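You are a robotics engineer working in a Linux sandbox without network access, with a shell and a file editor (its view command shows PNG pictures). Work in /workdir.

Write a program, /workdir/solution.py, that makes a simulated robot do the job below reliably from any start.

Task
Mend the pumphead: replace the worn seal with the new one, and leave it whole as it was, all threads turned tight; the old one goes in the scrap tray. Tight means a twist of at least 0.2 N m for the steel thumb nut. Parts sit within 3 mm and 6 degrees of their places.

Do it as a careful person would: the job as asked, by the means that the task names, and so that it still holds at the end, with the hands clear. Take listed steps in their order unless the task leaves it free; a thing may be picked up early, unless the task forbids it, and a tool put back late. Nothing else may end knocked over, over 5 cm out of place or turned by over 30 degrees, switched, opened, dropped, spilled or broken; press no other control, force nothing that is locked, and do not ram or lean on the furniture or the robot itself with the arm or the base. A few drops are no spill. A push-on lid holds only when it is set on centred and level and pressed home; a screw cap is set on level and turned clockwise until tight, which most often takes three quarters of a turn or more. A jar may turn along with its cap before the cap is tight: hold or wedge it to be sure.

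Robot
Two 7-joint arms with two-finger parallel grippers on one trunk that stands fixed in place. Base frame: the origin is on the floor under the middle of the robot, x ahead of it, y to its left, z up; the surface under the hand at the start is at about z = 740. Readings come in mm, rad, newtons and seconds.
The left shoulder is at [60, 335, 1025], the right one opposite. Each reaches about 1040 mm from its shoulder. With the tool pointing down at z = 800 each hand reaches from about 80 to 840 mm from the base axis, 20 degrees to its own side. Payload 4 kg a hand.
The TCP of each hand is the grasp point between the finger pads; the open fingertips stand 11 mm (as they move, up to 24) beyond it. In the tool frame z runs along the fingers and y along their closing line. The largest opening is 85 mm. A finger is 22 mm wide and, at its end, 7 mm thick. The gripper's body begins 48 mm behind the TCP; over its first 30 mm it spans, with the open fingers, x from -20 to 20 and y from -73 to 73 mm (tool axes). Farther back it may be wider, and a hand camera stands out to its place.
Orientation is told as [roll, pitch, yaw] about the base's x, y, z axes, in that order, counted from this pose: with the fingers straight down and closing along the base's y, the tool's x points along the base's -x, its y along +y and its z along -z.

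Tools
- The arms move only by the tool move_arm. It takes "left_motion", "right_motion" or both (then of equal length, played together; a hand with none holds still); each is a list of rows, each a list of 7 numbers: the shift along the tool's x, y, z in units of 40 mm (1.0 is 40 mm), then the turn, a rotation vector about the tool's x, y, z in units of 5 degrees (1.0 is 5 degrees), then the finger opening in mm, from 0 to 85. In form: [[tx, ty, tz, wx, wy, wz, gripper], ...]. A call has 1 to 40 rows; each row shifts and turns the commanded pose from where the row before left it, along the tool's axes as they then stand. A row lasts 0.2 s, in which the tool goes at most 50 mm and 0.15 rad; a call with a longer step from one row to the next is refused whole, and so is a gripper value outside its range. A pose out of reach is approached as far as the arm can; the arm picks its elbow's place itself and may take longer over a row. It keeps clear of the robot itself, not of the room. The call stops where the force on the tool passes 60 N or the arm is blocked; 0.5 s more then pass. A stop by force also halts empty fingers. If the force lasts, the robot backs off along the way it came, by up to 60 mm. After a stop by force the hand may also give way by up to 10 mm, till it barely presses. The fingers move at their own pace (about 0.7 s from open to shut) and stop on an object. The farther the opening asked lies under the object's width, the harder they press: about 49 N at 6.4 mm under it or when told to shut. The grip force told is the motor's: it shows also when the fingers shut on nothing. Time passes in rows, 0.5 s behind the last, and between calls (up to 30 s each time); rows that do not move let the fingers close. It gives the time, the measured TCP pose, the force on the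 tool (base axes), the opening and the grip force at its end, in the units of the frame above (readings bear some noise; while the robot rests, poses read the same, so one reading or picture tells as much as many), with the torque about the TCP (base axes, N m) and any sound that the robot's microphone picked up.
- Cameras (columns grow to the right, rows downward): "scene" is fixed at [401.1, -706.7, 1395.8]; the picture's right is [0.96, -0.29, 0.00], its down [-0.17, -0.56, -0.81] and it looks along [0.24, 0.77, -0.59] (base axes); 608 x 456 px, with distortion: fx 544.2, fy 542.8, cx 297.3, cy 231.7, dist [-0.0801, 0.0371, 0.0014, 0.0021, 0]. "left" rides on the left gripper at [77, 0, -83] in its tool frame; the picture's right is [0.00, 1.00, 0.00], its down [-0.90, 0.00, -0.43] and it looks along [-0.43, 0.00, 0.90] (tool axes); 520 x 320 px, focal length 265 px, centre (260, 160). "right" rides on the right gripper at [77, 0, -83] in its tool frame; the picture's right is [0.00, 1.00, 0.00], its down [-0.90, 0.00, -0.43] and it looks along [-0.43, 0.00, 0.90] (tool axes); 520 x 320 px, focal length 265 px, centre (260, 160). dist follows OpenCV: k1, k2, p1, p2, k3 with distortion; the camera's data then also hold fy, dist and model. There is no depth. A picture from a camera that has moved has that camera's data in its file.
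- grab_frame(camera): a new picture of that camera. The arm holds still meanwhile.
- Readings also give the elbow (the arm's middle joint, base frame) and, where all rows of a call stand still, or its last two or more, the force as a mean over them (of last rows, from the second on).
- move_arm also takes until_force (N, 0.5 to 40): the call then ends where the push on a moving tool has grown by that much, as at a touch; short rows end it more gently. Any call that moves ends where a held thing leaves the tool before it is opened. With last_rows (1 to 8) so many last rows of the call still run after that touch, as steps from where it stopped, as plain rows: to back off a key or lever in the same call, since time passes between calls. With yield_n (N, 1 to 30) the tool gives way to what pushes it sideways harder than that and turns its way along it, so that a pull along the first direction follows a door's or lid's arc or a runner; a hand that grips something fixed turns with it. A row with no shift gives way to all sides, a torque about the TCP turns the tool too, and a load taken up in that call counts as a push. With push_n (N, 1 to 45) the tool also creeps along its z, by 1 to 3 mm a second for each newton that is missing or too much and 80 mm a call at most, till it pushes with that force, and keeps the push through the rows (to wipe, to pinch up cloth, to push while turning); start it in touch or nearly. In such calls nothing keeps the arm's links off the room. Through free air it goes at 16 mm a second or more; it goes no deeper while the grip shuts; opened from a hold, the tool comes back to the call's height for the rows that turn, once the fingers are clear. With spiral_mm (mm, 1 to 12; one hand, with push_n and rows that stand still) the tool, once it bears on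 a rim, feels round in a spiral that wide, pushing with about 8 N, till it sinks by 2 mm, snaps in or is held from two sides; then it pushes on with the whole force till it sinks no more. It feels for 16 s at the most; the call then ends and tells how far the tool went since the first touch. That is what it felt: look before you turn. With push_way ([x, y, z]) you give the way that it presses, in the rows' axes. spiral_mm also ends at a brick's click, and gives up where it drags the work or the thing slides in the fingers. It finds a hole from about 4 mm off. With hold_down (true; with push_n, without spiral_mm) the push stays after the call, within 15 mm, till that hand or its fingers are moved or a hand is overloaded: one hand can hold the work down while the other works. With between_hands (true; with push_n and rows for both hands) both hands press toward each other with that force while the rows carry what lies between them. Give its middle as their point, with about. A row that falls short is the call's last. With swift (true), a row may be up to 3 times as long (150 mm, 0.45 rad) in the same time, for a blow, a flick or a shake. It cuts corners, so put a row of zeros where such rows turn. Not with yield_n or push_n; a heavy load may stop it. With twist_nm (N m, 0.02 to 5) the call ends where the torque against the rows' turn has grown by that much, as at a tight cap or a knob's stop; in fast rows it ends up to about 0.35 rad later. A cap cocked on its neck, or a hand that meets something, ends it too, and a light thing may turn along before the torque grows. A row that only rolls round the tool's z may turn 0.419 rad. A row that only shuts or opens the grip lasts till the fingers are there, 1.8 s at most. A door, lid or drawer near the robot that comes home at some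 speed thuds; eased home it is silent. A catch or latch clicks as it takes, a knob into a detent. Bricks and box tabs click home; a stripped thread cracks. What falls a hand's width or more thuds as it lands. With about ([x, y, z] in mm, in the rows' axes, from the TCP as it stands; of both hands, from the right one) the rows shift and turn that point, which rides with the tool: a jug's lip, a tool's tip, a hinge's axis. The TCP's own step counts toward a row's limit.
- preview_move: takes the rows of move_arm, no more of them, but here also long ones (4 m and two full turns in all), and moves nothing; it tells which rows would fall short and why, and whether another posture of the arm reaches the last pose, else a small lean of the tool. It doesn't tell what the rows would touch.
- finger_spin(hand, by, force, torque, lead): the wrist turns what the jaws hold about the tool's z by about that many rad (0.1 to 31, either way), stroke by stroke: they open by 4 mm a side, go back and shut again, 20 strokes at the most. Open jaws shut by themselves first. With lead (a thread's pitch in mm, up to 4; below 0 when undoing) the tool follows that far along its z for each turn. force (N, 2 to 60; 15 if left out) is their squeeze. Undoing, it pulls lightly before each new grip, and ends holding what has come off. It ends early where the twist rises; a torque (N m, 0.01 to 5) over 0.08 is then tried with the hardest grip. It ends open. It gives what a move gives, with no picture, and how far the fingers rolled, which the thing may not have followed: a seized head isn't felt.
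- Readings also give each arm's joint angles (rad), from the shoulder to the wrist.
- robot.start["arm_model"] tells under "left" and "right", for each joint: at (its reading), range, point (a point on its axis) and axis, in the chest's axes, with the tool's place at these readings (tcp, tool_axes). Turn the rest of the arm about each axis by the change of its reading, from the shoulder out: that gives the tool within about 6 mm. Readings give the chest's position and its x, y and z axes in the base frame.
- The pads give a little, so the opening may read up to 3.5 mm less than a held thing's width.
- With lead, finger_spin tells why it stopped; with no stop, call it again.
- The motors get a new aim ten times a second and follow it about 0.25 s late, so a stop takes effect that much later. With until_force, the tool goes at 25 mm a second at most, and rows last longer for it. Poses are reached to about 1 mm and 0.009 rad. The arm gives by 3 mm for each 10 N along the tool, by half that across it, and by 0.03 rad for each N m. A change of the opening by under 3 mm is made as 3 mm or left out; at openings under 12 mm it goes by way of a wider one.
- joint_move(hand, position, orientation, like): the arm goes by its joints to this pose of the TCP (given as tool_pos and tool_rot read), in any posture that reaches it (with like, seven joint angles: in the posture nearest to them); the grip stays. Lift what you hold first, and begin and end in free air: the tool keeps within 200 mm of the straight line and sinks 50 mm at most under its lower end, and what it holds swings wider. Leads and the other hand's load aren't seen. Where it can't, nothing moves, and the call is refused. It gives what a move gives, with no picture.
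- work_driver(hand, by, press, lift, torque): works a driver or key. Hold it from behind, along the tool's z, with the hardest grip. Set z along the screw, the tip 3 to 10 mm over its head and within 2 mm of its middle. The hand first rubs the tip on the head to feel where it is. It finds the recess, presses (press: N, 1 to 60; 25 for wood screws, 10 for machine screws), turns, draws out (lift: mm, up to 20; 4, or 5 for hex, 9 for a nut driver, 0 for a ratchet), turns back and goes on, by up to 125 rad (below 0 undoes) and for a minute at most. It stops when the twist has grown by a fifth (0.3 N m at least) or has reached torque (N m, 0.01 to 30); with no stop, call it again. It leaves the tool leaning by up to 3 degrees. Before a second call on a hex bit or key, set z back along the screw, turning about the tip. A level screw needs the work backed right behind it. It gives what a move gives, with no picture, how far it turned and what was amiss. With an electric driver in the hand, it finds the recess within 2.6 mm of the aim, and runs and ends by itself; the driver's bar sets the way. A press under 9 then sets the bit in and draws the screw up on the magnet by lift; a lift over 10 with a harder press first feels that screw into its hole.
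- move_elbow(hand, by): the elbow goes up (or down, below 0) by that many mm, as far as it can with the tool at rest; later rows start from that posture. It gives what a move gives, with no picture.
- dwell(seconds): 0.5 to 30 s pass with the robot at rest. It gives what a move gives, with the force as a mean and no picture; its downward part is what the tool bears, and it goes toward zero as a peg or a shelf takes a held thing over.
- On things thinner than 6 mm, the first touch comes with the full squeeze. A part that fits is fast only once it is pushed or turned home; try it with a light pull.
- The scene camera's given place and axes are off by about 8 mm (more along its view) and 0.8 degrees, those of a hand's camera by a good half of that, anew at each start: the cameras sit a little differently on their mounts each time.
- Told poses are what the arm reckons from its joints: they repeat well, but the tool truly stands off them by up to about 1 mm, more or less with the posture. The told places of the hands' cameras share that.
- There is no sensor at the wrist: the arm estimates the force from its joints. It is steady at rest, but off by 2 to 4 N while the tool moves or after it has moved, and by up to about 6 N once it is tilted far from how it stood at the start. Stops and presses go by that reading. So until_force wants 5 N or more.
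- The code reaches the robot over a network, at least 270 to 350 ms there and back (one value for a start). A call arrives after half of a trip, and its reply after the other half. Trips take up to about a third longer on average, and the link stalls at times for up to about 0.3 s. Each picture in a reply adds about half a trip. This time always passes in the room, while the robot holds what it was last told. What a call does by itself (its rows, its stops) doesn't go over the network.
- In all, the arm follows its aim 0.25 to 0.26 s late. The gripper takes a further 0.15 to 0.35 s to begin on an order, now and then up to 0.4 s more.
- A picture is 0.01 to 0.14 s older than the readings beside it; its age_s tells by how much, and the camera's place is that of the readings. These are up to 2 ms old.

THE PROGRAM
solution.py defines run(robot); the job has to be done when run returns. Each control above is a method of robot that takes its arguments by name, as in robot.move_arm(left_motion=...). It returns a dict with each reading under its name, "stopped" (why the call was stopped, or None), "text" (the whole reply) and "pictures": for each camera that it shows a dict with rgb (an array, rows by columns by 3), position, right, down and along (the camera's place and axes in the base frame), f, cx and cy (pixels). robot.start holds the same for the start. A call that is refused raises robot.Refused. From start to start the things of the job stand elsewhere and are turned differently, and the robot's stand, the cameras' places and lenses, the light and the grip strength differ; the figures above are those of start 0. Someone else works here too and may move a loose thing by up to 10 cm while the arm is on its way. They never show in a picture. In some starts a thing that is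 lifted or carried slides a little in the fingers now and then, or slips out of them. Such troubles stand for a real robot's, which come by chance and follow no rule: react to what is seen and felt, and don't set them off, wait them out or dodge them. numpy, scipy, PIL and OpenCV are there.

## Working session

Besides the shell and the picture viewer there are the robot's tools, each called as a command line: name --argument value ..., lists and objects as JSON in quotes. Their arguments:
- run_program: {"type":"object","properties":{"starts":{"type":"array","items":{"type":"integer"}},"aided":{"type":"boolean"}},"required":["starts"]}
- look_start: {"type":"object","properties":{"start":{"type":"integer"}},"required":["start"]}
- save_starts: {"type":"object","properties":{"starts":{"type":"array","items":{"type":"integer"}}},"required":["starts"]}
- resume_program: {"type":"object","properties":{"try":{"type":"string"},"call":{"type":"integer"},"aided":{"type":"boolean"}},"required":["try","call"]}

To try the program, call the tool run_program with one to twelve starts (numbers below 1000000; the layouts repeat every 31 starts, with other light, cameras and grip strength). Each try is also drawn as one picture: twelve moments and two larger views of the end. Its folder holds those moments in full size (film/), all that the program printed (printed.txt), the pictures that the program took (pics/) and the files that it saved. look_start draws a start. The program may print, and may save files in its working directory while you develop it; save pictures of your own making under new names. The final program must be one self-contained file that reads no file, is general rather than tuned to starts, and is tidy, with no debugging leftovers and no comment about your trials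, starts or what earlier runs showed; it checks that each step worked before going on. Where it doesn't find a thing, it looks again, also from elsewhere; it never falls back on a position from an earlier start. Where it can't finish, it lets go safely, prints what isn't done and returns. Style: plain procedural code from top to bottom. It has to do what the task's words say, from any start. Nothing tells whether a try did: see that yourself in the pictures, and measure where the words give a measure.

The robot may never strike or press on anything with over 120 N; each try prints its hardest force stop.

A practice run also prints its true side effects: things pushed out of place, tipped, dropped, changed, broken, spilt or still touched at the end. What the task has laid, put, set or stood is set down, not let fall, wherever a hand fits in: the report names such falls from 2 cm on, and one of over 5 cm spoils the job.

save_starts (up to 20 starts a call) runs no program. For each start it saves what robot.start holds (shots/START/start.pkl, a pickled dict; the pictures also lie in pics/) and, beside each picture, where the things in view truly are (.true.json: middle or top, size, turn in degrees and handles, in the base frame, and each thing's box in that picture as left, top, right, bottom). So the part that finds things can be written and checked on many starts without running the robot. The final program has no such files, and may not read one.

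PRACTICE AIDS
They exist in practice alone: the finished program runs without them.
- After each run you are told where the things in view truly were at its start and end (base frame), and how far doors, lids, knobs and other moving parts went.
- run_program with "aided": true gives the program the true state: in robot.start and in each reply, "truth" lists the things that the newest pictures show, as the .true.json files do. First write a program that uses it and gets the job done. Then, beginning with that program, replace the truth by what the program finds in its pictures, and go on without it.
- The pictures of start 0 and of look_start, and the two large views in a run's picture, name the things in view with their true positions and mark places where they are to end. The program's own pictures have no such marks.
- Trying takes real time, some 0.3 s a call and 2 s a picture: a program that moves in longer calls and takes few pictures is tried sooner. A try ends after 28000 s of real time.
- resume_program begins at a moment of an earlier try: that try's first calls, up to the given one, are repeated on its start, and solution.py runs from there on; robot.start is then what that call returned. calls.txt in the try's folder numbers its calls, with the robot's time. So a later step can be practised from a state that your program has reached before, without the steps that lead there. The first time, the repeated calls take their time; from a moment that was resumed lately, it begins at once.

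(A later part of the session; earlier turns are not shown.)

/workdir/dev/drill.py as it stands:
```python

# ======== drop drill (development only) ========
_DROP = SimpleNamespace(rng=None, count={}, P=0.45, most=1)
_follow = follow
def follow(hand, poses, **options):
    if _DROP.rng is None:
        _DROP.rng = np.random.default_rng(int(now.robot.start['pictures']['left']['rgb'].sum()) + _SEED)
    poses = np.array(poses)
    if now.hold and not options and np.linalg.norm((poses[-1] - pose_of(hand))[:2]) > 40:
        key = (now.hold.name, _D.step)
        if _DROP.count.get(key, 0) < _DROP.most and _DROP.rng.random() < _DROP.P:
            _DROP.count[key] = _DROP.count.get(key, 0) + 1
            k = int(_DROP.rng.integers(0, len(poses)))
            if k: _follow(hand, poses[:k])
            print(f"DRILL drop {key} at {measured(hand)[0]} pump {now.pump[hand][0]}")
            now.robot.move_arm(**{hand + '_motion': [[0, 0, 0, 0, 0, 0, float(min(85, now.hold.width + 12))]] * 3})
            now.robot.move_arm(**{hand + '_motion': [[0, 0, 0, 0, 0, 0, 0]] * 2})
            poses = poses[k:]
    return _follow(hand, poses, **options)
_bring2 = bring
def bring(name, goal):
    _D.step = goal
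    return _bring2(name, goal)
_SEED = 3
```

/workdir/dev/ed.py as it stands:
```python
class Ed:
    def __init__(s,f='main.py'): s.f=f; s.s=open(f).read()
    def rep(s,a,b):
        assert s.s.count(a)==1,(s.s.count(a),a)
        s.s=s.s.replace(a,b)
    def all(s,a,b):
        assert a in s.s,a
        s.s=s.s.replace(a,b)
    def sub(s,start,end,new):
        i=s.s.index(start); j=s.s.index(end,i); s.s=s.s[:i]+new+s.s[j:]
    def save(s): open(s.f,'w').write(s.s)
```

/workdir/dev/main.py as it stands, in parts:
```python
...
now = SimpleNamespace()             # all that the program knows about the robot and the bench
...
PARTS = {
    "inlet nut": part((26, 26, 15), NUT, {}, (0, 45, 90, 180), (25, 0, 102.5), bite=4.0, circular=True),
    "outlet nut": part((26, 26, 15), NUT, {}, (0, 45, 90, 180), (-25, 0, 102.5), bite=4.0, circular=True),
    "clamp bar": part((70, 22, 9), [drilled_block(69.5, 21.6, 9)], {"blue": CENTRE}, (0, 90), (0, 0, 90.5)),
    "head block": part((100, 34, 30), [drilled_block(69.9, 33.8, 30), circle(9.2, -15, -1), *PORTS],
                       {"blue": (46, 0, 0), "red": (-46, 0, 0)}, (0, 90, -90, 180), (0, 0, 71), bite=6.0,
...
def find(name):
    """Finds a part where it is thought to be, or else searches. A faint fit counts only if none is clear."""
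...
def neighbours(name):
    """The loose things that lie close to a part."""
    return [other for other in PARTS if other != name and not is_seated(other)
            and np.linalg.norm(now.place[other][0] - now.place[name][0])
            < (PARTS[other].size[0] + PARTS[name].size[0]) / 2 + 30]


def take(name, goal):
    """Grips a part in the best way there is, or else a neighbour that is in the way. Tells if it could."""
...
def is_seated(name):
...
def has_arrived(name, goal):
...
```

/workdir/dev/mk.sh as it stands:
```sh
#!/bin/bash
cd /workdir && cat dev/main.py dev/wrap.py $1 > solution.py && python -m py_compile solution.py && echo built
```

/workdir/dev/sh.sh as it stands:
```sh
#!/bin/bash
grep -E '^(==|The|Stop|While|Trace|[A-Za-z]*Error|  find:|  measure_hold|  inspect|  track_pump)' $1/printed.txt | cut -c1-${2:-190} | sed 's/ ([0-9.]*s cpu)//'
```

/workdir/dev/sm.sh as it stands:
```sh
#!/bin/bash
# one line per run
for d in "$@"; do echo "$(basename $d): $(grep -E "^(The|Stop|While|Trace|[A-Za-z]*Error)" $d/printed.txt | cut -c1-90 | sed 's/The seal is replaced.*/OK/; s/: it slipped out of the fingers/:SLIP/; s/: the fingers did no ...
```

```bash
cd /workdir; for d in runs/029* runs/030* runs/031*; do echo "## $d"; grep -E "^(==|The|Stop|Trace|[A-Za-z]*Error|  find|  measure|  lower)" $d/printed.txt | sed 's/ ([0-9.]*s cpu)//' | cut -c1-150; done
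```

```text
## runs/029_start34
== worn seal -> tray at call 231, 615s
  find: scrap tray [671.3 -69.2 749. ] yaw -144.1 tilt 0/0 TRUE [672. -69. 751.] yaw -54.0 tilt 0 err [-0.7 -0.2 -2. ]
  find: worn seal [665.1  -6.5 750.1] yaw -144.0 tilt 92/127 TRUE [666.  -7. 749.] yaw -142.0 tilt 90 err [-0.9  0.5  1.1]
  lower: -0.6
  measure_hold: worn seal off [-10.6  -0.   22.4] lean -72.0 TRUE [679. -79. 787.] yaw -148.0 tilt 70 err [-0.4 -0.1  1.2]
  lower: 3.6
  find: scrap tray [672.3 -69.5 749. ] yaw -144.0 tilt 0/0 TRUE [672. -69. 751.] yaw -54.0 tilt 0 err [ 0.3 -0.5 -2. ]
  find: worn seal [676.9 -77.3 752.4] yaw -148.1 tilt 90/122 TRUE [677. -77. 753.] yaw -148.0 tilt 90 err [-0.1 -0.3 -0.6]
## runs/030_start37
== worn seal -> tray at call 237, 606s
  find: scrap tray [ 671.  -249.6  750.5] yaw -176.6 tilt 0/0 TRUE [ 671. -249.  751.] yaw -87.0 tilt 0 err [ 0.  -0.6 -0.5]
  find: worn seal [ 613.8 -203.2  748.1] yaw -174.7 tilt 90/95 TRUE [ 613. -202.  749.] yaw 4.0 tilt 90 err [ 0.8 -1.2 -0.9]
  lower: -0.4
  measure_hold: worn seal off [-10.5   0.   21.9] lean -90.3 TRUE [ 672. -252.  789.] yaw -180.0 tilt 90 err [-0.6  2.6 -1.2]
  lower: -0.8
  find: scrap tray [ 671.  -248.8  750.5] yaw -176.5 tilt 0/0 TRUE [ 671. -249.  751.] yaw -87.0 tilt 0 err [-0.   0.2 -0.5]
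  find: worn seal [ 671.6 -252.   752. ] yaw 176.7 tilt 87/-90 TRUE [ 672. -253.  753.] yaw 179.0 tilt 90 err [-0.4  1.  -1. ]
## runs/031_start40
== outlet nut -> seat at call 307, 789s
  find: outlet nut [585.8 -36.  754.8] yaw 155.7 tilt 90/66 TRUE [586. -36. 753.] yaw 156.0 tilt 90 err [-0.2  0.   1.8]
  lower: 0.1
  measure_hold: outlet nut off [-5.   0.  19.8] lean -90.2 TRUE [539.   1. 789.] yaw -112.0 tilt 50 err [ 1.  -1.7  0.9]
  lower: 1.5
  find: outlet nut [532.5   3.6 752.1] yaw -176.1 tilt 51/93 TRUE [533.   3. 750.] yaw -143.0 tilt 48 err [-0.5  0.6  2.1]
  lower: -0.5
  measure_hold: outlet nut off [-0.1  0.  19.8] lean -40.8 TRUE [530.  10. 789.] yaw -151.0 tilt 4 err [0.2 0.2 0.7]
  lower: 1.1
  find: outlet nut [530.9  -0.1 748.2] yaw 165.0 tilt 0/0 TRUE [531.   0. 747.] yaw -150.0 tilt 0 err [-0.1 -0.1  1.2]
  lower: -0.6
  measure_hold: outlet nut off [-0.7  0.  19.8] lean 0.0 TRUE [638.  26. 864.] yaw -156.0 tilt 1 err [ 0.4 -1.   0.6]
  lower: -0.5
  find: outlet nut [637.9  26.5 843.2] yaw 90.2 tilt 0/0 TRUE [638.  25. 842.] yaw 169.0 tilt 0 err [-0.1  1.5  1.2]
```

```bash
cd /workdir; python dev/mkres.py 028_start41 414 'now.failed=[]
bring("clamp bar","seat")'
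```

```text
built
```

resume_program --try "runs/028_start41" --call 414 --aided true

```text
start 41: the program ran to its end; ended at 1213 s after 49 calls; force stops 0; side effects: none; picture: runs/032_start41/film.png
truly, at the start (base frame, mm): wash housing middle [688.0, -100.0, 789.0], turned -90.0 degrees; seal middle [644.0, -111.0, 752.0], turned 69.0 degrees; steel head block middle [688.0, -100.0, 811.0], turned -90.0 degrees; clamp bar middle [688.0, -100.0, 830.0], turned -90.0 degrees; steel thumb nut middle [688.0, -75.0, 842.0], turned -90.0 degrees; steel thumb nut middle [688.0, -125.0, 842.0], turned -90.0 degrees; scrap top [658.0, -276.0, 744.0], turned -60.0 degrees; scrap tray middle [658.0, -276.0, 751.0], turned -60.0 degrees; dark parts board middle [711.0, 136.0, 746.0], turned -98.0 degrees
truly, at the end (base frame, mm): wash housing middle [688.0, -100.0, 789.0], turned -90.0 degrees; steel head block middle [688.0, -99.0, 811.0], turned -90.0 degrees; clamp bar middle [688.0, -99.0, 831.0], turned -90.0 degrees; steel thumb nut middle [617.0, -73.0, 747.0], turned -41.0 degrees; steel thumb nut middle [591.0, -130.0, 747.0], turned -88.0 degrees; worn seal middle [658.0, -275.0, 748.0], turned -69.0 degrees; scrap top [658.0, -276.0, 744.0], turned -60.0 degrees; scrap tray middle [658.0, -276.0, 751.0], turned -60.0 degrees; pump leaflet middle [961.0, -134.0, 873.0], turned -89.0 degrees; dark parts board middle [711.0, 136.0, 746.0], turned -98.0 degrees
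                                                                                                                                                                                                                                                                                                                                                                                                                                                                                                                                                                                                                                                                                                                                                                                                                                                                                                                                                                                                                                                                                                                                                                                                                                                                                                                                                                                                                                                                                                                                                                                                                                                                                                                                                                                                                                                                                                                                                                                                                                                                                                                                                                                                                                                                                                                                                                                                                                                                                                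                                                                                                  .
```

```bash
cd /workdir; python dev/mkres.py 028_start35 563 'bring("clamp bar","seat")'
```

```text
built
```

resume_program --try "runs/028_start35" --call 563 --aided true

```text
start 35: the program ran to its end; ended at 2002 s after 31 calls; force stops 0; side effects: none; picture: runs/033_start35/film.png
truly, at the start (base frame, mm): wash housing middle [638.0, 50.0, 789.0], turned -90.0 degrees; seal middle [682.0, 241.0, 752.0], turned -39.0 degrees; steel head block middle [638.0, 50.0, 811.0], turned -90.0 degrees; clamp bar middle [638.0, 50.0, 830.0], turned -90.0 degrees; steel thumb nut middle [638.0, 75.0, 842.0], turned -90.0 degrees; steel thumb nut middle [638.0, 25.0, 842.0], turned -90.0 degrees; scrap top [611.0, -171.0, 744.0], turned -86.0 degrees; dark parts board middle [664.0, 295.0, 746.0], turned -107.0 degrees; scrap tray middle [611.0, -171.0, 751.0], turned -86.0 degrees
truly, at the end (base frame, mm): wash housing middle [639.0, 50.0, 789.0], turned -90.0 degrees; steel head block middle [638.0, 51.0, 811.0], turned -90.0 degrees; clamp bar middle [638.0, 50.0, 831.0], turned -89.0 degrees; steel thumb nut middle [571.0, -18.0, 747.0], turned 137.0 degrees; worn seal middle [612.0, -170.0, 748.0], turned 74.0 degrees; scrap top [611.0, -171.0, 744.0], turned -86.0 degrees; scrap tray middle [611.0, -171.0, 751.0], turned -86.0 degrees; pump leaflet middle [918.0, 117.0, 873.0], turned -90.0 degrees; dark parts board middle [664.0, 295.0, 746.0], turned -107.0 degrees; manifold lid middle [638.0, -760.0, 768.0], turned -180.0 degrees
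                                                                                                                                                                                                                                                                                                                                                                                                                                                                                                                                                                                                                                                                                                                                                                                                                                                                                                                                                                                                                                                                                                                                                                                                                                                                                                                                                                                                                                                                                                                                                                                                                                                                                                                                                                                                                                                                                                                                                                                                                                                                                                                                                                                                                                                                                                                                                                                                                                                                                                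                                                                                                  .
```

```bash
cd /workdir; for d in runs/032* runs/033*; do echo "## $d"; grep -E "^(==|The|Stop|Trace|[A-Za-z]*Error|  find|  measure|  lower|  plan_grasp)" $d/printed.txt | sed 's/ ([0-9.]*s cpu)//' | cut -c1-150; done; dev/sh.sh runs/028_start35 150 | grep -v "None from" | sed -n 12,200p | grep -v track_pump | head -60
```

```text
## runs/032_start41
== clamp bar -> seat at call 414, 1070s
  find: clamp bar [592.  -55.3 743.6] yaw -96.3 tilt 0/0 TRUE [593. -56. 744.] yaw -97.0 tilt 0 err [-1.   0.7 -0.4]
  plan_grasp: clamp bar left L tip 0 cost 30.63 pose [592.  -55.3 757.4  -6.3   0. ] off [ 0.   0.  13.8] lean 0 facing 270
  plan_grasp: clamp bar left X tip 0 cost 1.05 pose [592.  -55.3 765.3  83.7   0. ] off [ 0.   0.  21.7] lean 0 facing 180
  plan_grasp: clamp bar right L tip 0 cost 30.76 pose [592.  -55.3 757.4  -6.3   0. ] off [ 0.   0.  13.8] lean 0 facing 270
  plan_grasp: clamp bar right X tip 0 cost 1.08 pose [592.  -55.3 765.3 -96.3   0. ] off [ 0.   0.  21.7] lean 0 facing 0
  plan_grasp: inlet nut left L tip 0 cost 0.06 pose [551.9   9.2 766.6  90.    0. ] off [ 0.   0.  19.8] lean 0 facing 270
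  plan_grasp: inlet nut left X tip 0 cost 30.12 pose [551.9   9.2 766.6  -0.    0. ] off [ 0.   0.  19.8] lean 0 facing 0
  plan_grasp: inlet nut right L tip 0 cost 0.07 pose [ 551.9    9.2  766.6 -170.     0. ] off [ 0.   0.  19.8] lean 0 facing 90
  plan_grasp: inlet nut right X tip 0 cost 30.09 pose [ 551.9    9.2  766.6 -180.     0. ] off [ 0.   0.  19.8] lean 0 facing 180
  plan_grasp: outlet nut left L tip 0 cost 0.50 pose [ 591.2 -129.6  766.6   60.1    0. ] off [ 0.   0.  19.8] lean 0 facing 270
  plan_grasp: outlet nut left X tip 0 cost 30.62 pose [ 591.2 -129.6  766.6    0.1    0. ] off [ 0.   0.  19.8] lean 0 facing 0
  plan_grasp: outlet nut right L tip 0 cost 0.53 pose [ 591.2 -129.6  766.6 -119.9    0. ] off [ 0.   0.  19.8] lean 0 facing 90
  plan_grasp: outlet nut right X tip 0 cost 30.77 pose [ 591.2 -129.6  766.6    0.1    0. ] off [ 0.   0.  19.8] lean 0 facing 0
  lower: 12.0
The clamp bar: the fingers landed on something.
  find: clamp bar [592.4 -55.1 744.3] yaw -96.3 tilt 0/0 TRUE [593. -56. 744.] yaw -97.0 tilt 0 err [-0.6  0.9  0.3]
  find: inlet nut [615.9 -72.1 747.9] yaw 55.5 tilt 0/0 TRUE [617. -73. 747.] yaw -41.0 tilt 0 err [-1.1  0.9  0.9]
  find: outlet nut [ 590.2 -129.4  746.8] yaw 0.1 tilt 0/0 TRUE [ 591. -130.  747.] yaw -88.0 tilt 0 err [-0.8  0.6 -0.2]
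  plan_grasp: clamp bar left L tip 0 cost 30.63 pose [592.4 -55.1 758.1  -6.3   0. ] off [ 0.   0.  13.8] lean 0 facing 270
  plan_grasp: clamp bar left X tip 0 cost 8.05 pose [594.6 -35.2 766.   83.7   0. ] off [20.   0.  21.7] lean 0 facing 180
  plan_grasp: clamp bar right L tip 0 cost 30.79 pose [592.4 -55.1 758.1  -6.3   0. ] off [ 0.   0.  13.8] lean 0 facing 270
  plan_grasp: clamp bar right X tip 0 cost 8.25 pose [ 594.6  -35.2  766.  -276.3    0. ] off [20.   0.  21.7] lean 0 facing 180
  plan_grasp: inlet nut left L tip 0 cost 2.38 pose [620.8 -72.5 767.7  -4.5   0. ] off [ 5.   0.  19.8] lean 0 facing 90
  plan_grasp: inlet nut left X tip 0 cost 1079.88 pose [609.9 -80.8 774.9 235.5 -45. ] off [-11.7  -0.   26.5] lean -45 facing 180
  plan_grasp: inlet nut right L tip 0 cost 2.54 pose [620.8 -72.5 767.7  -4.5   0. ] off [ 5.  -0.  19.8] lean 0 facing 90
  plan_grasp: inlet nut right X tip 0 cost 1078.95 pose [ 609.9  -80.8  774.9 -124.5  -45. ] off [-11.7  -0.   26.5] lean -45 facing 180
  plan_grasp: outlet nut left L tip 0 cost 0.50 pose [ 590.2 -129.4  766.6   60.1    0. ] off [ 0.   0.  19.8] lean 0 facing 270
  plan_grasp: outlet nut left X tip 0 cost 30.62 pose [ 590.2 -129.4  766.6    0.1    0. ] off [ 0.   0.  19.8] lean 0 facing 0
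  plan_grasp: outlet nut right L tip 0 cost 0.54 pose [ 590.2 -129.4  766.6 -129.9    0. ] off [ 0.   0.  19.8] lean 0 facing 90
  plan_grasp: outlet nut right X tip 0 cost 30.80 pose [ 590.2 -129.4  766.6    0.1    0. ] off [ 0.   0.  19.8] lean 0 facing 0
  lower: -0.0
  measure_hold: clamp bar off [20.6 -0.  21.7] lean 0.0 TRUE [561. -10. 782.] yaw -90.0 tilt 3 err [-1.5 -0.6  0.7]
  lower: 0.5
  find: clamp bar [550.7  10.  743.8] yaw -89.5 tilt 0/0 TRUE [551.  10. 744.] yaw -89.0 tilt 0 err [-0.3  0.  -0.2]
  plan_grasp: clamp bar left L tip 0 cost 30.12 pose [550.7  10.  757.5   0.5   0. ] off [ 0.   0.  13.8] lean 0 facing 270
  plan_grasp: clamp bar left X tip 0 cost 0.06 pose [550.7  10.  765.5  90.5   0. ] off [ 0.  -0.  21.7] lean 0 facing 180
  plan_grasp: clamp bar right L tip 0 cost 30.12 pose [550.7  10.  757.5   0.5   0. ] off [ 0.   0.  13.8] lean 0 facing 270
  plan_grasp: clamp bar right X tip 0 cost 0.06 pose [550.7  10.  765.5 -89.5   0. ] off [ 0.  -0.  21.7] lean 0 facing 0
  lower: 0.2
  measure_hold: clamp bar off [ 1.  -0.  21.7] lean 0.0 TRUE [688. -99. 862.] yaw -89.0 tilt 0 err [-0.3  0.5 -1.1]
  lower: 0.4
  lower: 0.4
  find: clamp bar [687.  -99.2 829.8] yaw 90.5 tilt 0/0 TRUE [688. -99. 831.] yaw -90.0 tilt 0 err [-1.  -0.2 -1.2]
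## runs/033_start35
== clamp bar -> seat at call 563, 1932s
  find: clamp bar [565.6  71.5 744.3] yaw -109.6 tilt 0/0 TRUE [566.  71. 744.] yaw -110.0 tilt 0 err [-0.4  0.5  0.3]
  plan_grasp: clamp bar left L tip 0 cost 40.47 pose [563.2  72.4 760.8 160.4 -30. ] off [-6.1 -0.  15.6] lean -30 facing 90
  plan_grasp: clamp bar left X tip 0 cost 1100.04 pose [558.   50.  766.1 250.4 -45. ] off [ 0.6  0.  31.6] lean -45 facing 0
  plan_grasp: clamp bar right L tip 0 cost 32.41 pose [560.9  73.2 758.  -19.6   0. ] off [-5.  -0.  13.8] lean 0 facing 270
  plan_grasp: clamp bar right X tip 0 cost 1099.77 pose [ 558.    50.   766.1 -109.6  -45. ] off [ 0.6  0.  31.6] lean -45 facing 0
  lower: -0.3
  measure_hold: clamp bar off [-5.   0.  13.8] lean 0.0 TRUE [521.  70. 783.] yaw -105.0 tilt 0 err [-0.2 -0.  -0.2]
  lower: 0.1
  find: clamp bar [519.5  70.2 744.4] yaw -105.1 tilt 0/0 TRUE [521.  70. 744.] yaw -105.0 tilt 0 err [-1.5  0.2  0.4]
  plan_grasp: clamp bar left L tip 0 cost 30.16 pose [519.5  70.2 758.1 -15.1   0. ] off [ 0.   0.  13.8] lean 0 facing 270
  plan_grasp: clamp bar left X tip 0 cost 0.02 pose [519.5  70.2 766.1  74.9   0. ] off [ 0.   0.  21.7] lean 0 facing 180
  plan_grasp: clamp bar right L tip 0 cost 30.09 pose [519.5  70.2 758.1 -15.1   0. ] off [ 0.   0.  13.8] lean 0 facing 270
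  plan_grasp: clamp bar right X tip 0 cost 0.09 pose [ 519.5   70.2  766.1 -105.1    0. ] off [ 0.   0.  21.7] lean 0 facing 0
  lower: -0.6
  measure_hold: clamp bar off [-1.4  0.  21.7] lean 0.0 TRUE [521.  70. 744.] yaw -105.0 tilt 0 err [115.6 -19.  116.8]
  lower: 0.1
  lower: -0.2
  find: clamp bar [636.6  49.5 830.4] yaw 90.3 tilt 0/0 TRUE [638.  50. 831.] yaw -89.0 tilt 0 err [-1.4 -0.5 -0.6]
  find: outlet nut [636.9  25.1 842.4] yaw 90.1 tilt 0/0 TRUE [638.  25. 842.] yaw -90.0 tilt 0 err [-1.1  0.1  0.4]
  measure_hold: outlet nut off [-2.7 -0.  20.5] lean 0.0 TRUE [539.  21. 786.] yaw 136.0 tilt 0 err [-1.1 -0.1  0.8]
  find: outlet nut [540.   19.7 747.4] yaw 150.1 tilt 0/0 TRUE [541.  20. 747.] yaw 136.0 tilt 0 err [-1.  -0.3  0.4]
== clamp bar -> aside at call 163, 439s
  find: clamp bar [636.7  49.7 830.4] yaw 89.9 tilt 0/0 TRUE [638.  50. 830.] yaw -90.0 tilt 0 err [-1.3 -0.3  0.4]
The clamp bar: it slipped out of the fingers.
  inspect: clamp bar q=0.55 g=0.258 [563.8  72.  744.3] yaw -109.4 tilt 0/0 from [563.8  71.9 744.2]
  find: clamp bar [563.8  72.  744.3] yaw -109.4 tilt 0/0 TRUE [565.  72. 744.] yaw -109.0 tilt 0 err [-1.2 -0.   0.3]
== head block -> aside at call 184, 481s
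  find: head block [637.1  50.2 810.9] yaw 89.9 tilt 0/0 TRUE [638.  50. 811.] yaw -90.0 tilt 0 err [-0.9  0.2 -0.1]
  measure_hold: head block off [-0.5  0.  17.1] lean 0.0 TRUE [490. 170. 794.] yaw -90.0 tilt 0 err [0.  0.4 0.1]
  find: head block [489.5 169.7 754.9] yaw 90.3 tilt 0/0 TRUE [490. 170. 755.] yaw -90.0 tilt 0 err [-0.5 -0.3 -0.1]
== worn seal -> tray at call 201, 520s
  find: scrap tray [ 610.7 -171.3  750.2] yaw -176.0 tilt 0/0 TRUE [ 611. -171.  751.] yaw -86.0 tilt 0 err [-0.3 -0.3 -0.8]
  find: worn seal [636.8  50.1 808.4] yaw 90.1 tilt 0/0 TRUE [638.  50. 808.] yaw -90.0 tilt 0 err [-1.2  0.1  0.4]
The worn seal: it slipped out of the fingers.
  find: scrap tray [ 611.  -171.4  750.2] yaw -176.0 tilt 0/0 TRUE [ 611. -171.  751.] yaw -86.0 tilt 0 err [ 0.  -0.4 -0.8]
  inspect: worn seal q=0.61 g=0.365 [571.2  -9.9 744.8] yaw 134.6 tilt 0/0 from [571.4  -9.9 744.6]
  find: worn seal [571.2  -9.9 744.8] yaw 134.6 tilt 0/0 TRUE [571. -10. 744.] yaw -1.0 tilt 0 err [0.2 0.1 0.8]
  measure_hold: worn seal off [-1.9 -0.  24.7] lean 6.2 TRUE [ 611. -172.  783.] yaw 59.0 tilt 0 err [-0.5 -1.5 -2.1]
  find: scrap tray [ 611.  -171.2  750.2] yaw -176.0 tilt 0/0 TRUE [ 611. -171.  751.] yaw -86.0 tilt 0 err [ 0.  -0.2 -0.8]
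  find: worn seal [ 611.2 -169.9  748.4] yaw -105.0 tilt 0/0 TRUE [ 612. -170.  748.] yaw 74.0 tilt 0 err [-0.8  0.1  0.4]
== new seal -> seat at call 246, 614s
  find: new seal [681.1 240.7 753. ] yaw -137.3 tilt 0/0 TRUE [682. 241. 752.] yaw -39.0 tilt 0 err [-0.9 -0.3  1. ]
  measure_hold: new seal off [-1.   0.  21.9] lean 0.0 TRUE [637.  51. 860.] yaw -24.0 tilt 0 err [ 0.3  0.1 -0.4]
  find: new seal [637.5  50.2 808.4] yaw 90.1 tilt 0/0 TRUE [638.  50. 808.] yaw -25.0 tilt 0 err [-0.5  0.2  0.4]
== head block -> seat at call 263, 651s
  find: head block [489.6 169.9 754.9] yaw 90.3 tilt 0/0 TRUE [490. 170. 755.] yaw -90.0 tilt 0 err [-0.4 -0.1 -0.1]
The head block: it slipped out of the fingers.
  inspect: head block q=0.50 g=0.307 [511.8  55.5 755.9] yaw 81.5 tilt 179/177 from [511.5  55.6 755.3]
  find: head block [511.8  55.5 755.9] yaw 81.5 tilt 179/177 TRUE [513.  56. 755.] yaw -99.0 tilt 180 err [-1.2 -0.5  0.9]
  measure_hold: head block off [-0.   0.  25.8] lean -149.4 TRUE [438.  60. 798.] yaw -60.0 tilt 105 err [-0.  -0.7 -0.5]
  inspect: head block q=0.39 g=0.178 [445.1  74.2 757.5] yaw 119.7 tilt 90/-150 from [445.1  74.  757.6]
  find: head block [445.1  74.2 757.5] yaw 119.7 tilt 90/-150 TRUE [438.  60. 798.] yaw -60.0 tilt 105 err [  7.1  14.2 -40.5]
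  measure_hold: head block off [ 0.8  0.  26.3] lean -58.9 TRUE [428.  70. 796.] yaw -60.0 tilt 15 err [-0.  -1.   0.3]
  inspect: head block q=0.44 g=0.219 [440.1  81.3 755.4] yaw 119.9 tilt 0/0 from [440.1  81.1 755.5]
  find: head block [440.1  81.3 755.4] yaw 119.9 tilt 0/0 TRUE [441.  81. 755.] yaw -60.0 tilt 0 err [-0.9  0.3  0.4]
  measure_hold: head block off [-0.6  0.  18.7] lean -0.6 TRUE [637.  50. 873.] yaw -89.0 tilt 0 err [-0.   0.9 -0.2]
  find: head block [637.4  50.6 810.9] yaw 89.8 tilt 0/0 TRUE [638.  51. 811.] yaw -90.0 tilt 0 err [-0.6 -0.4 -0.1]
== clamp bar -> seat at call 334, 943s
  find: clamp bar [565.8  71.3 744.3] yaw -109.7 tilt 0/0 TRUE [566.  71. 744.] yaw -110.0 tilt 0 err [-0.2  0.3  0.3]
  inspect: inlet nut q=0.30 g=0.113 [557.9  13.7 752.1] yaw 90.3 tilt 49/7 from [560.3  13.9 742.5]
  inspect: inlet nut q=0.33 g=0.116 [557.7  13.5 751.6] yaw -99.9 tilt 49/10 from [561.  13. 745.]
  inspect: inlet nut q=0.35 g=0.126 [557.8  13.8 751. ] yaw 101.7 tilt 51/7 from [557.7  12.5 748.6]
  inspect: inlet nut q=0.35 g=0.129 [557.5  13.4 751.2] yaw 100.3 tilt 50/10 from [556.4  14.1 756.7]
  inspect: inlet nut q=0.38 g=0.134 [557.7  13.4 750.7] yaw 103.3 tilt 49/10 from [558.3  13.3 751.4]
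  inspect: inlet nut q=0.33 g=0.111 [557.6  13.4 751.6] yaw 104.6 tilt 49/7 from [557.8  14.  750.5]
  inspect: inlet nut q=0.31 g=0.108 [557.5  13.  751.1] yaw 178.6 tilt 51/11 from [558.9  14.8 747.3]
  inspect: inlet nut q=0.30 g=0.129 [558.5  13.8 749.6] yaw 93.8 tilt 49/8 from [558.4  13.1 748. ]
  find: inlet nut [557.7  13.4 750.7] yaw 103.3 tilt 49/10 TRUE [559.  14. 751.] yaw 55.0 tilt 47 err [-1.3 -0.6 -0.3]
The clamp bar: it slipped out of the fingers.
  find: clamp bar [565.7  71.1 744.3] yaw -109.6 tilt 0/0 TRUE [566.  71. 744.] yaw -110.0 tilt 0 err [-0.3  0.1  0.3]
  inspect: outlet nut q=0.38 g=0.198 [570.8 -18.8 745.4] yaw 50.3 tilt 178/-6 from [572.5 -19.  742.5]
  find: outlet nut [570.8 -18.8 745.4] yaw 50.3 tilt 178/-6 TRUE [571. -18. 747.] yaw 137.0 tilt 180 err [-0.2 -0.8 -1.6]
  find: clamp bar [565.6  71.5 744.3] yaw -109.8 tilt 0/0 TRUE [566.  71. 744.] yaw -110.0 tilt 0 err [-0.4  0.5  0.3]
Stopped: the clamp bar lies where the fingers cannot take it. Not done: clamp bar (seat), outlet nut (seat), inlet nut (seat).
```

```bash
cd /workdir/dev; cat > /tmp/e.py <<'E'
from ed import Ed
e=Ed()
e.sub("def neighbours(name)","def take(",'''def loose_things(but):
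    return [name for name in PARTS if name != but and not is_seated(name)]


''')
e.rep('''    movable = [other for other in neighbours(name) if other not in ("worn seal", "scrap tray")]
''','''    neighbours = [other for other in loose_things(name) if other not in ("worn seal", "scrap tray")
                  and np.linalg.norm(now.place[other][0] - now.place[name][0]) < 80]
''')
e.rep("product([name] + movable,","product([name] + neighbours,")
e.rep("    for attempt in range(16):\n","    upset = False\n    for _ in range(16):\n")
e.rep('''            if has_arrived(name, goal) and (goal == "aside" or name in now.done):
                return
            for other in neighbours(name) if attempt else ():
                with suppress(Unfinished):
                    find(other)  # a fall may have shifted it
''','''            for other in loose_things(name) if upset else ():
                with suppress(Unfinished):
                    find(other)  # it may have been knocked away
            upset = False
            if has_arrived(name, goal) and (goal == "aside" or name in now.done):
                return
''')
e.rep('''            print(f"The {name}: {mishap}.")
''','''            print(f"The {name}: {mishap}.")
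            upset = True
''')
e.save()
E
PYTHONPATH=. python /tmp/e.py; python -c "import main"; ./mk.sh dev/drill.py
```

```text
built
```

run_program --starts '[48,50,53,56,59,61]' --aided true

```text
start 48: the program ran to its end; ended at 2627 s after 769 calls; force stops 0; side effects: ph nut1 on the floor; picture: runs/034_start48/film.png
truly, at the start (base frame, mm): wash housing middle [688.0, 0.0, 789.0], turned -90.0 degrees; seal middle [539.0, 195.0, 752.0], turned -33.0 degrees; steel head block middle [688.0, 0.0, 811.0], turned -90.0 degrees; clamp bar middle [688.0, 0.0, 830.0], turned -90.0 degrees; steel thumb nut middle [688.0, 25.0, 842.0], turned -90.0 degrees; steel thumb nut middle [688.0, -25.0, 842.0], turned -90.0 degrees; scrap top [576.0, -157.0, 744.0], turned -85.0 degrees; dark parts board middle [550.0, 206.0, 746.0], turned -51.0 degrees; scrap tray middle [576.0, -157.0, 751.0], turned -85.0 degrees
truly, at the end (base frame, mm): wash housing middle [688.0, 0.0, 789.0], turned -90.0 degrees; steel head block middle [689.0, 0.0, 811.0], turned -90.0 degrees; clamp bar middle [688.0, 1.0, 831.0], turned -89.0 degrees; steel thumb nut middle [559.0, 28.0, 747.0], turned -78.0 degrees; worn seal middle [546.0, -148.0, 748.0], turned -84.0 degrees; scrap top [576.0, -157.0, 744.0], turned -85.0 degrees; red fitting middle [502.0, 637.0, 747.0], turned 90.0 degrees; dark parts board middle [550.0, 206.0, 746.0], turned -51.0 degrees; scrap tray middle [576.0, -157.0, 751.0], turned -85.0 degrees
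                                                                                                                                                                                                                                                                                                                                                                                                                                                                                                                                                                                                                                                                                                                                                                                                                                                                                                                                                                                                                                                                                                                                                                                                                                                                                                                                                                                                                                                                                                                                                                                                                                                                                                                                                                                                                                                                                                                                                                                                                                                                                                                                                                                                                                                                                                                                                                                                                                                                                                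                                                                                                  .

start 50: the program ran to its end; ended at 14658 s after 3901 calls; force stops 0; side effects: none; picture: runs/034_start50/film.png
truly, at the start (base frame, mm): wash housing middle [688.0, 0.0, 789.0], turned -90.0 degrees; seal middle [592.0, 234.0, 752.0], turned 155.0 degrees; steel head block middle [688.0, 0.0, 811.0], turned -90.0 degrees; clamp bar middle [688.0, 0.0, 830.0], turned -90.0 degrees; steel thumb nut middle [688.0, 25.0, 842.0], turned -90.0 degrees; steel thumb nut middle [688.0, -25.0, 842.0], turned -90.0 degrees; scrap top [650.0, -192.0, 744.0], turned -95.0 degrees; dark parts board middle [617.0, 182.0, 746.0], turned -50.0 degrees; scrap tray middle [650.0, -192.0, 751.0], turned -95.0 degrees
truly, at the end (base frame, mm): wash housing middle [687.0, 0.0, 789.0], turned -90.0 degrees; steel head block middle [689.0, 1.0, 811.0], turned -90.0 degrees; clamp bar middle [688.0, 0.0, 830.0], turned -90.0 degrees; steel thumb nut middle [688.0, -25.0, 842.0], turned -50.0 degrees; steel thumb nut middle [350.0, -29.0, 753.0], turned -91.0 degrees; worn seal middle [650.0, -193.0, 748.0], turned -174.0 degrees; scrap top [650.0, -193.0, 744.0], turned -95.0 degrees; dark parts board middle [617.0, 182.0, 746.0], turned -50.0 degrees; scrap tray middle [650.0, -193.0, 751.0], turned -95.0 degrees
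                                                                                                                                                                                                                                                                                                                                                                                                                                                                                                                                                                                                                                                                                                                                                                                                                                                                                                                                                                                                                                                                                                                                                                                                                                                                                                                                                                                                                                                                                                                                                                                                                                                                                                                                                                                                                                                                                                                                                                                                                                                                                                                                                                                                                                                                                                                                                                                                                                                                                                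                                                                                                  .

start 53: the program ran to its end; ended at 5266 s after 1588 calls; force stops 0; side effects: none; picture: runs/034_start53/film.png
truly, at the start (base frame, mm): wash housing middle [688.0, -100.0, 789.0], turned -90.0 degrees; seal middle [610.0, 199.0, 749.0], turned -178.0 degrees; steel head block middle [688.0, -100.0, 811.0], turned -90.0 degrees; clamp bar middle [688.0, -100.0, 830.0], turned -90.0 degrees; steel thumb nut middle [688.0, -75.0, 842.0], turned -90.0 degrees; steel thumb nut middle [688.0, -125.0, 842.0], turned -90.0 degrees; scrap top [676.0, -259.0, 744.0], turned -115.0 degrees; dark parts board middle [691.0, 110.0, 746.0], turned -88.0 degrees
truly, at the end (base frame, mm): wash housing middle [689.0, -100.0, 789.0], turned -90.0 degrees; steel head block middle [688.0, -100.0, 811.0], turned -89.0 degrees; clamp bar middle [688.0, -100.0, 830.0], turned -89.0 degrees; steel thumb nut middle [688.0, -75.0, 842.0], turned -73.0 degrees; steel thumb nut middle [688.0, -125.0, 842.0], turned 173.0 degrees; worn seal middle [673.0, -265.0, 748.0], turned -74.0 degrees; scrap top [676.0, -259.0, 744.0], turned -115.0 degrees; scrap tray middle [676.0, -259.0, 751.0], turned -115.0 degrees
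                                                                                                                                                                                                                                                                                                                                                                                                                                                                                                                                                                                                                                                                                                                                                                                                                                                                                                                                                                                                                                                                                                                                                                                                                                                                                                                                                                                                                                                                                                                                                                                                                                                                                                                                                                                                                                                                                                                                                                                                                                                                                                                                                                                                                                                                                                                                                                                                                                                                                                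                                                                                                  .

start 56: the program ran to its end; ended at 1589 s after 636 calls; force stops 0; side effects: none; picture: runs/034_start56/film.png
truly, at the start (base frame, mm): wash housing middle [688.0, -100.0, 789.0], turned -90.0 degrees; seal middle [615.0, 185.0, 752.0], turned -51.0 degrees; steel head block middle [688.0, -100.0, 811.0], turned -90.0 degrees; clamp bar middle [688.0, -100.0, 830.0], turned -90.0 degrees; steel thumb nut middle [688.0, -75.0, 842.0], turned -90.0 degrees; steel thumb nut middle [688.0, -125.0, 842.0], turned -90.0 degrees; scrap top [529.0, -170.0, 744.0], turned 164.0 degrees; scrap tray middle [529.0, -170.0, 751.0], turned 164.0 degrees; dark parts board middle [620.0, 135.0, 746.0], turned -86.0 degrees; pump leaflet middle [866.0, -170.0, 873.0], turned -90.0 degrees
truly, at the end (base frame, mm): wash housing middle [688.0, -100.0, 789.0], turned -90.0 degrees; seal middle [688.0, -100.0, 808.0], turned -90.0 degrees; steel head block middle [688.0, -100.0, 811.0], turned -89.0 degrees; clamp bar middle [688.0, -100.0, 830.0], turned -90.0 degrees; steel thumb nut middle [688.0, -75.0, 842.0], turned -132.0 degrees; steel thumb nut middle [688.0, -125.0, 842.0], turned 64.0 degrees; worn seal middle [530.0, -168.0, 748.0], turned -104.0 degrees; scrap top [529.0, -170.0, 744.0], turned 164.0 degrees; red fitting middle [502.0, 537.0, 747.0], turned 90.0 degrees; scrap tray middle [529.0, -170.0, 751.0], turned 164.0 degrees
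                                                                                                                                                                                                                                                                                                                                                                                                                                                                                                                                                                                                                                                                                                                                                                                                                                                                                                                                                                                                                                                                                                                                                                                                                                                                                                                                                                                                                                                                                                                                                                                                                                                                                                                                                                                                                                                                                                                                                                                                                                                                                                                                                                                                                                                                                                                                                                                                                                                                                                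                                                                                                  .

start 59: the program ran to its end; ended at 723 s after 267 calls; force stops 0; side effects: none; picture: runs/034_start59/film.png
truly, at the start (base frame, mm): wash housing middle [638.0, 50.0, 789.0], turned -90.0 degrees; seal middle [437.0, 127.0, 744.0], turned 175.0 degrees; steel head block middle [638.0, 50.0, 811.0], turned -90.0 degrees; clamp bar middle [638.0, 50.0, 830.0], turned -90.0 degrees; steel thumb nut middle [638.0, 75.0, 842.0], turned -90.0 degrees; steel thumb nut middle [638.0, 25.0, 842.0], turned -90.0 degrees; scrap top [635.0, -129.0, 744.0], turned -87.0 degrees; dark parts board middle [557.0, 301.0, 746.0], turned -116.0 degrees; scrap tray middle [635.0, -129.0, 751.0], turned -87.0 degrees; pump leaflet middle [860.0, 123.0, 873.0], turned -101.0 degrees
truly, at the end (base frame, mm): wash housing middle [638.0, 50.0, 789.0], turned -90.0 degrees; backup ring middle [638.0, 50.0, 800.0], turned -90.0 degrees; seal middle [437.0, 127.0, 744.0], turned 175.0 degrees; steel head block middle [481.0, -70.0, 755.0], turned -90.0 degrees; clamp bar middle [701.0, 190.0, 744.0], turned -90.0 degrees; steel thumb nut middle [556.0, 71.0, 747.0], turned -65.0 degrees; steel thumb nut middle [540.0, 10.0, 747.0], turned -136.0 degrees; worn seal middle [635.0, -74.0, 744.0], turned 108.0 degrees; scrap top [635.0, -129.0, 744.0], turned -87.0 degrees; dark parts board middle [557.0, 301.0, 746.0], turned -116.0 degrees; red fitting middle [452.0, 687.0, 747.0], turned 90.0 degrees; manifold lid middle [638.0, -760.0, 768.0], turned -180.0 degrees
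                                                                                                                                                                                                                                                                                                                                                                                                                                                                                                                                                                                                                                                                                                                                                                                                                                                                                                                                                                                                                                                                                                                                                                                                                                                                                                                                                                                                                                                                                                                                                                                                                                                                                                                                                                                                                                                                                                                                                                                                                                                                                                                                                                                                                                                                                                                                                                                                                                                                                                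                                                                                                  .

start 61: the program ran to its end; ended at 1428 s after 553 calls; force stops 0; side effects: none; picture: runs/034_start61/film.png
truly, at the start (base frame, mm): wash housing middle [638.0, 50.0, 789.0], turned -90.0 degrees; seal middle [548.0, -20.0, 744.0], turned 102.0 degrees; steel head block middle [638.0, 50.0, 811.0], turned -90.0 degrees; clamp bar middle [638.0, 50.0, 830.0], turned -90.0 degrees; steel thumb nut middle [638.0, 75.0, 842.0], turned -90.0 degrees; steel thumb nut middle [638.0, 25.0, 842.0], turned -90.0 degrees; scrap top [595.0, -138.0, 744.0], turned -81.0 degrees; scrap tray middle [595.0, -138.0, 751.0], turned -81.0 degrees; dark parts board middle [661.0, 230.0, 746.0], turned -95.0 degrees
truly, at the end (base frame, mm): wash housing middle [638.0, 50.0, 789.0], turned -90.0 degrees; steel head block middle [638.0, 50.0, 811.0], turned -90.0 degrees; clamp bar middle [638.0, 50.0, 830.0], turned -90.0 degrees; steel thumb nut middle [638.0, 75.0, 842.0], turned -29.0 degrees; steel thumb nut middle [638.0, 25.0, 842.0], turned -122.0 degrees; red fitting middle [452.0, 687.0, 747.0], turned 90.0 degrees; dark parts board middle [661.0, 230.0, 746.0], turned -95.0 degrees; manifold lid middle [638.0, -760.0, 768.0], turned -180.0 degrees
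                                                                                                                                                                                                                                                                                                                                                                                                                                                                                                                                                                                                                                                                                                                                                                                                                                                                                                                                                                                                                                                                                                                                                                                                                                                                                                                                                                                                                                                                                                                                                                                                                                                                                                                                                                                                                                                                                                                                                                                                                                                                                                                                                                                                                                                                                                                                                                                                                                                                                                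                                                                                                  .
```

```bash
cd /workdir; dev/sm.sh runs/034*; grep -h DRILL runs/034*/printed.txt | cut -c1-90
```

```text
034_start48: inlet nut:SLIP. clamp bar:SLIP. outlet nut:SLIP. outlet nut:NOGRIP. Stopped: the outlet nut lies where the fingers cannot take it. Not done: outlet nut (seat)  | none 50 oor 0 pics 224
034_start50: inlet nut:SLIP. outlet nut: something is in the way under it. outlet nut:SLIP. worn seal:SLIP. new seal:SLIP. head block:SLIP. head block:SLIP. outlet nut:SLIP. outlet nut:NOGRIP. outlet nut:NOGRIP. outlet nut:NOGRIP. inlet nut:NOGRIP. inlet nut:NOGRIP. inlet nut:NOGRIP. Stopped: the inlet nut was not found. Not done: inlet nut (seat).  | none 420 oor 49 pics 1379
034_start53: inlet nut:SLIP. outlet nut:SLIP. clamp bar:SLIP. worn seal:SLIP. new seal:NOGRIP. new seal:SLIP. inlet nut:SLIP. OK  | none 120 oor 0 pics 450
034_start56: outlet nut:SLIP. head block:SLIP. head block:SLIP. clamp bar:SLIP. OK  | none 0 oor 0 pics 90
034_start59: inlet nut:SLIP. clamp bar:SLIP. worn seal:SLIP. Stopped: the worn seal lies where the fingers cannot take it. Not done: worn seal (tray),   | none 0 oor 0 pics 49
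034_start61: head block:SLIP. worn seal:SLIP. new seal:SLIP. inlet nut:SLIP. OK  | none 1 oor 0 pics 81
DRILL drop ('inlet nut', 'aside') at [639.2  27.2 879.2] pump [688.6  -0.2 738.5]
DRILL drop ('clamp bar', 'seat') at [528.8 -34.4 803.8] pump [689.1   0.4 738.5]
DRILL drop ('outlet nut', 'seat') at [651.3 -26.8 877.2] pump [689.1   0.4 738.5]
DRILL drop ('inlet nut', 'aside') at [594.    1.7 811.6] pump [686.8   0.  740.1]
DRILL drop ('outlet nut', 'aside') at [580.8 -24.  807.4] pump [687.9   0.8 740.1]
DRILL drop ('worn seal', 'tray') at [677.3 -45.6 883.7] pump [686.8   0.  740.1]
DRILL drop ('new seal', 'seat') at [627.7 142.8 805.9] pump [686.8   0.  740.1]
DRILL drop ('head block', 'seat') at [554.  -82.7 810.7] pump [687.9   0.8 740.1]
DRILL drop ('outlet nut', 'seat') at [647.7 -23.4 879.8] pump [687.9   0.8 740.1]
DRILL drop ('inlet nut', 'aside') at [686.4 -74.2 885.8] pump [686.9 -99.2 739.6]
DRILL drop ('outlet nut', 'aside') at [ 609.  -137.   807.1] pump [686.9 -99.2 739.6]
DRILL drop ('clamp bar', 'aside') at [ 598.  -111.3  808.6] pump [686.9 -99.2 739.6]
DRILL drop ('worn seal', 'tray') at [ 679.8 -201.3  805.6] pump [686.9 -99.2 739.6]
DRILL drop ('new seal', 'seat') at [667.2 -71.6 884.3] pump [686.9 -99.2 739.6]
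DRILL drop ('inlet nut', 'seat') at [656.4 -72.8 883.3] pump [686.9 -99.2 739.6]
DRILL drop ('head block', 'aside') at [ 643.9 -198.8  824.8] pump [688.1 -99.8 740.2]
DRILL drop ('head block', 'seat') at [ 657.  -174.3  851.2] pump [688.1 -99.8 740.2]
DRILL drop ('clamp bar', 'seat') at [529.3 -37.3 805.6] pump [688.1 -99.8 740.2]
DRILL drop ('clamp bar', 'aside') at [638.1  49.9 882.6] pump [638.5  49.7 739.5]
DRILL drop ('worn seal', 'tray') at [636.4 -20.3 838.9] pump [638.5  49.7 739.5]
DRILL drop ('head block', 'aside') at [450.9 -70.1 810.6] pump [638.7  49.7 739.9]
DRILL drop ('worn seal', 'tray') at [624.5  -9.8 869. ] pump [638.7  49.7 739.9]
DRILL drop ('new seal', 'seat') at [567.2  -4.1 808.5] pump [637.7  50.5 739.9]
DRILL drop ('inlet nut', 'seat') at [546.2  67.8 811.4] pump [638.7  49.7 739.9]
```

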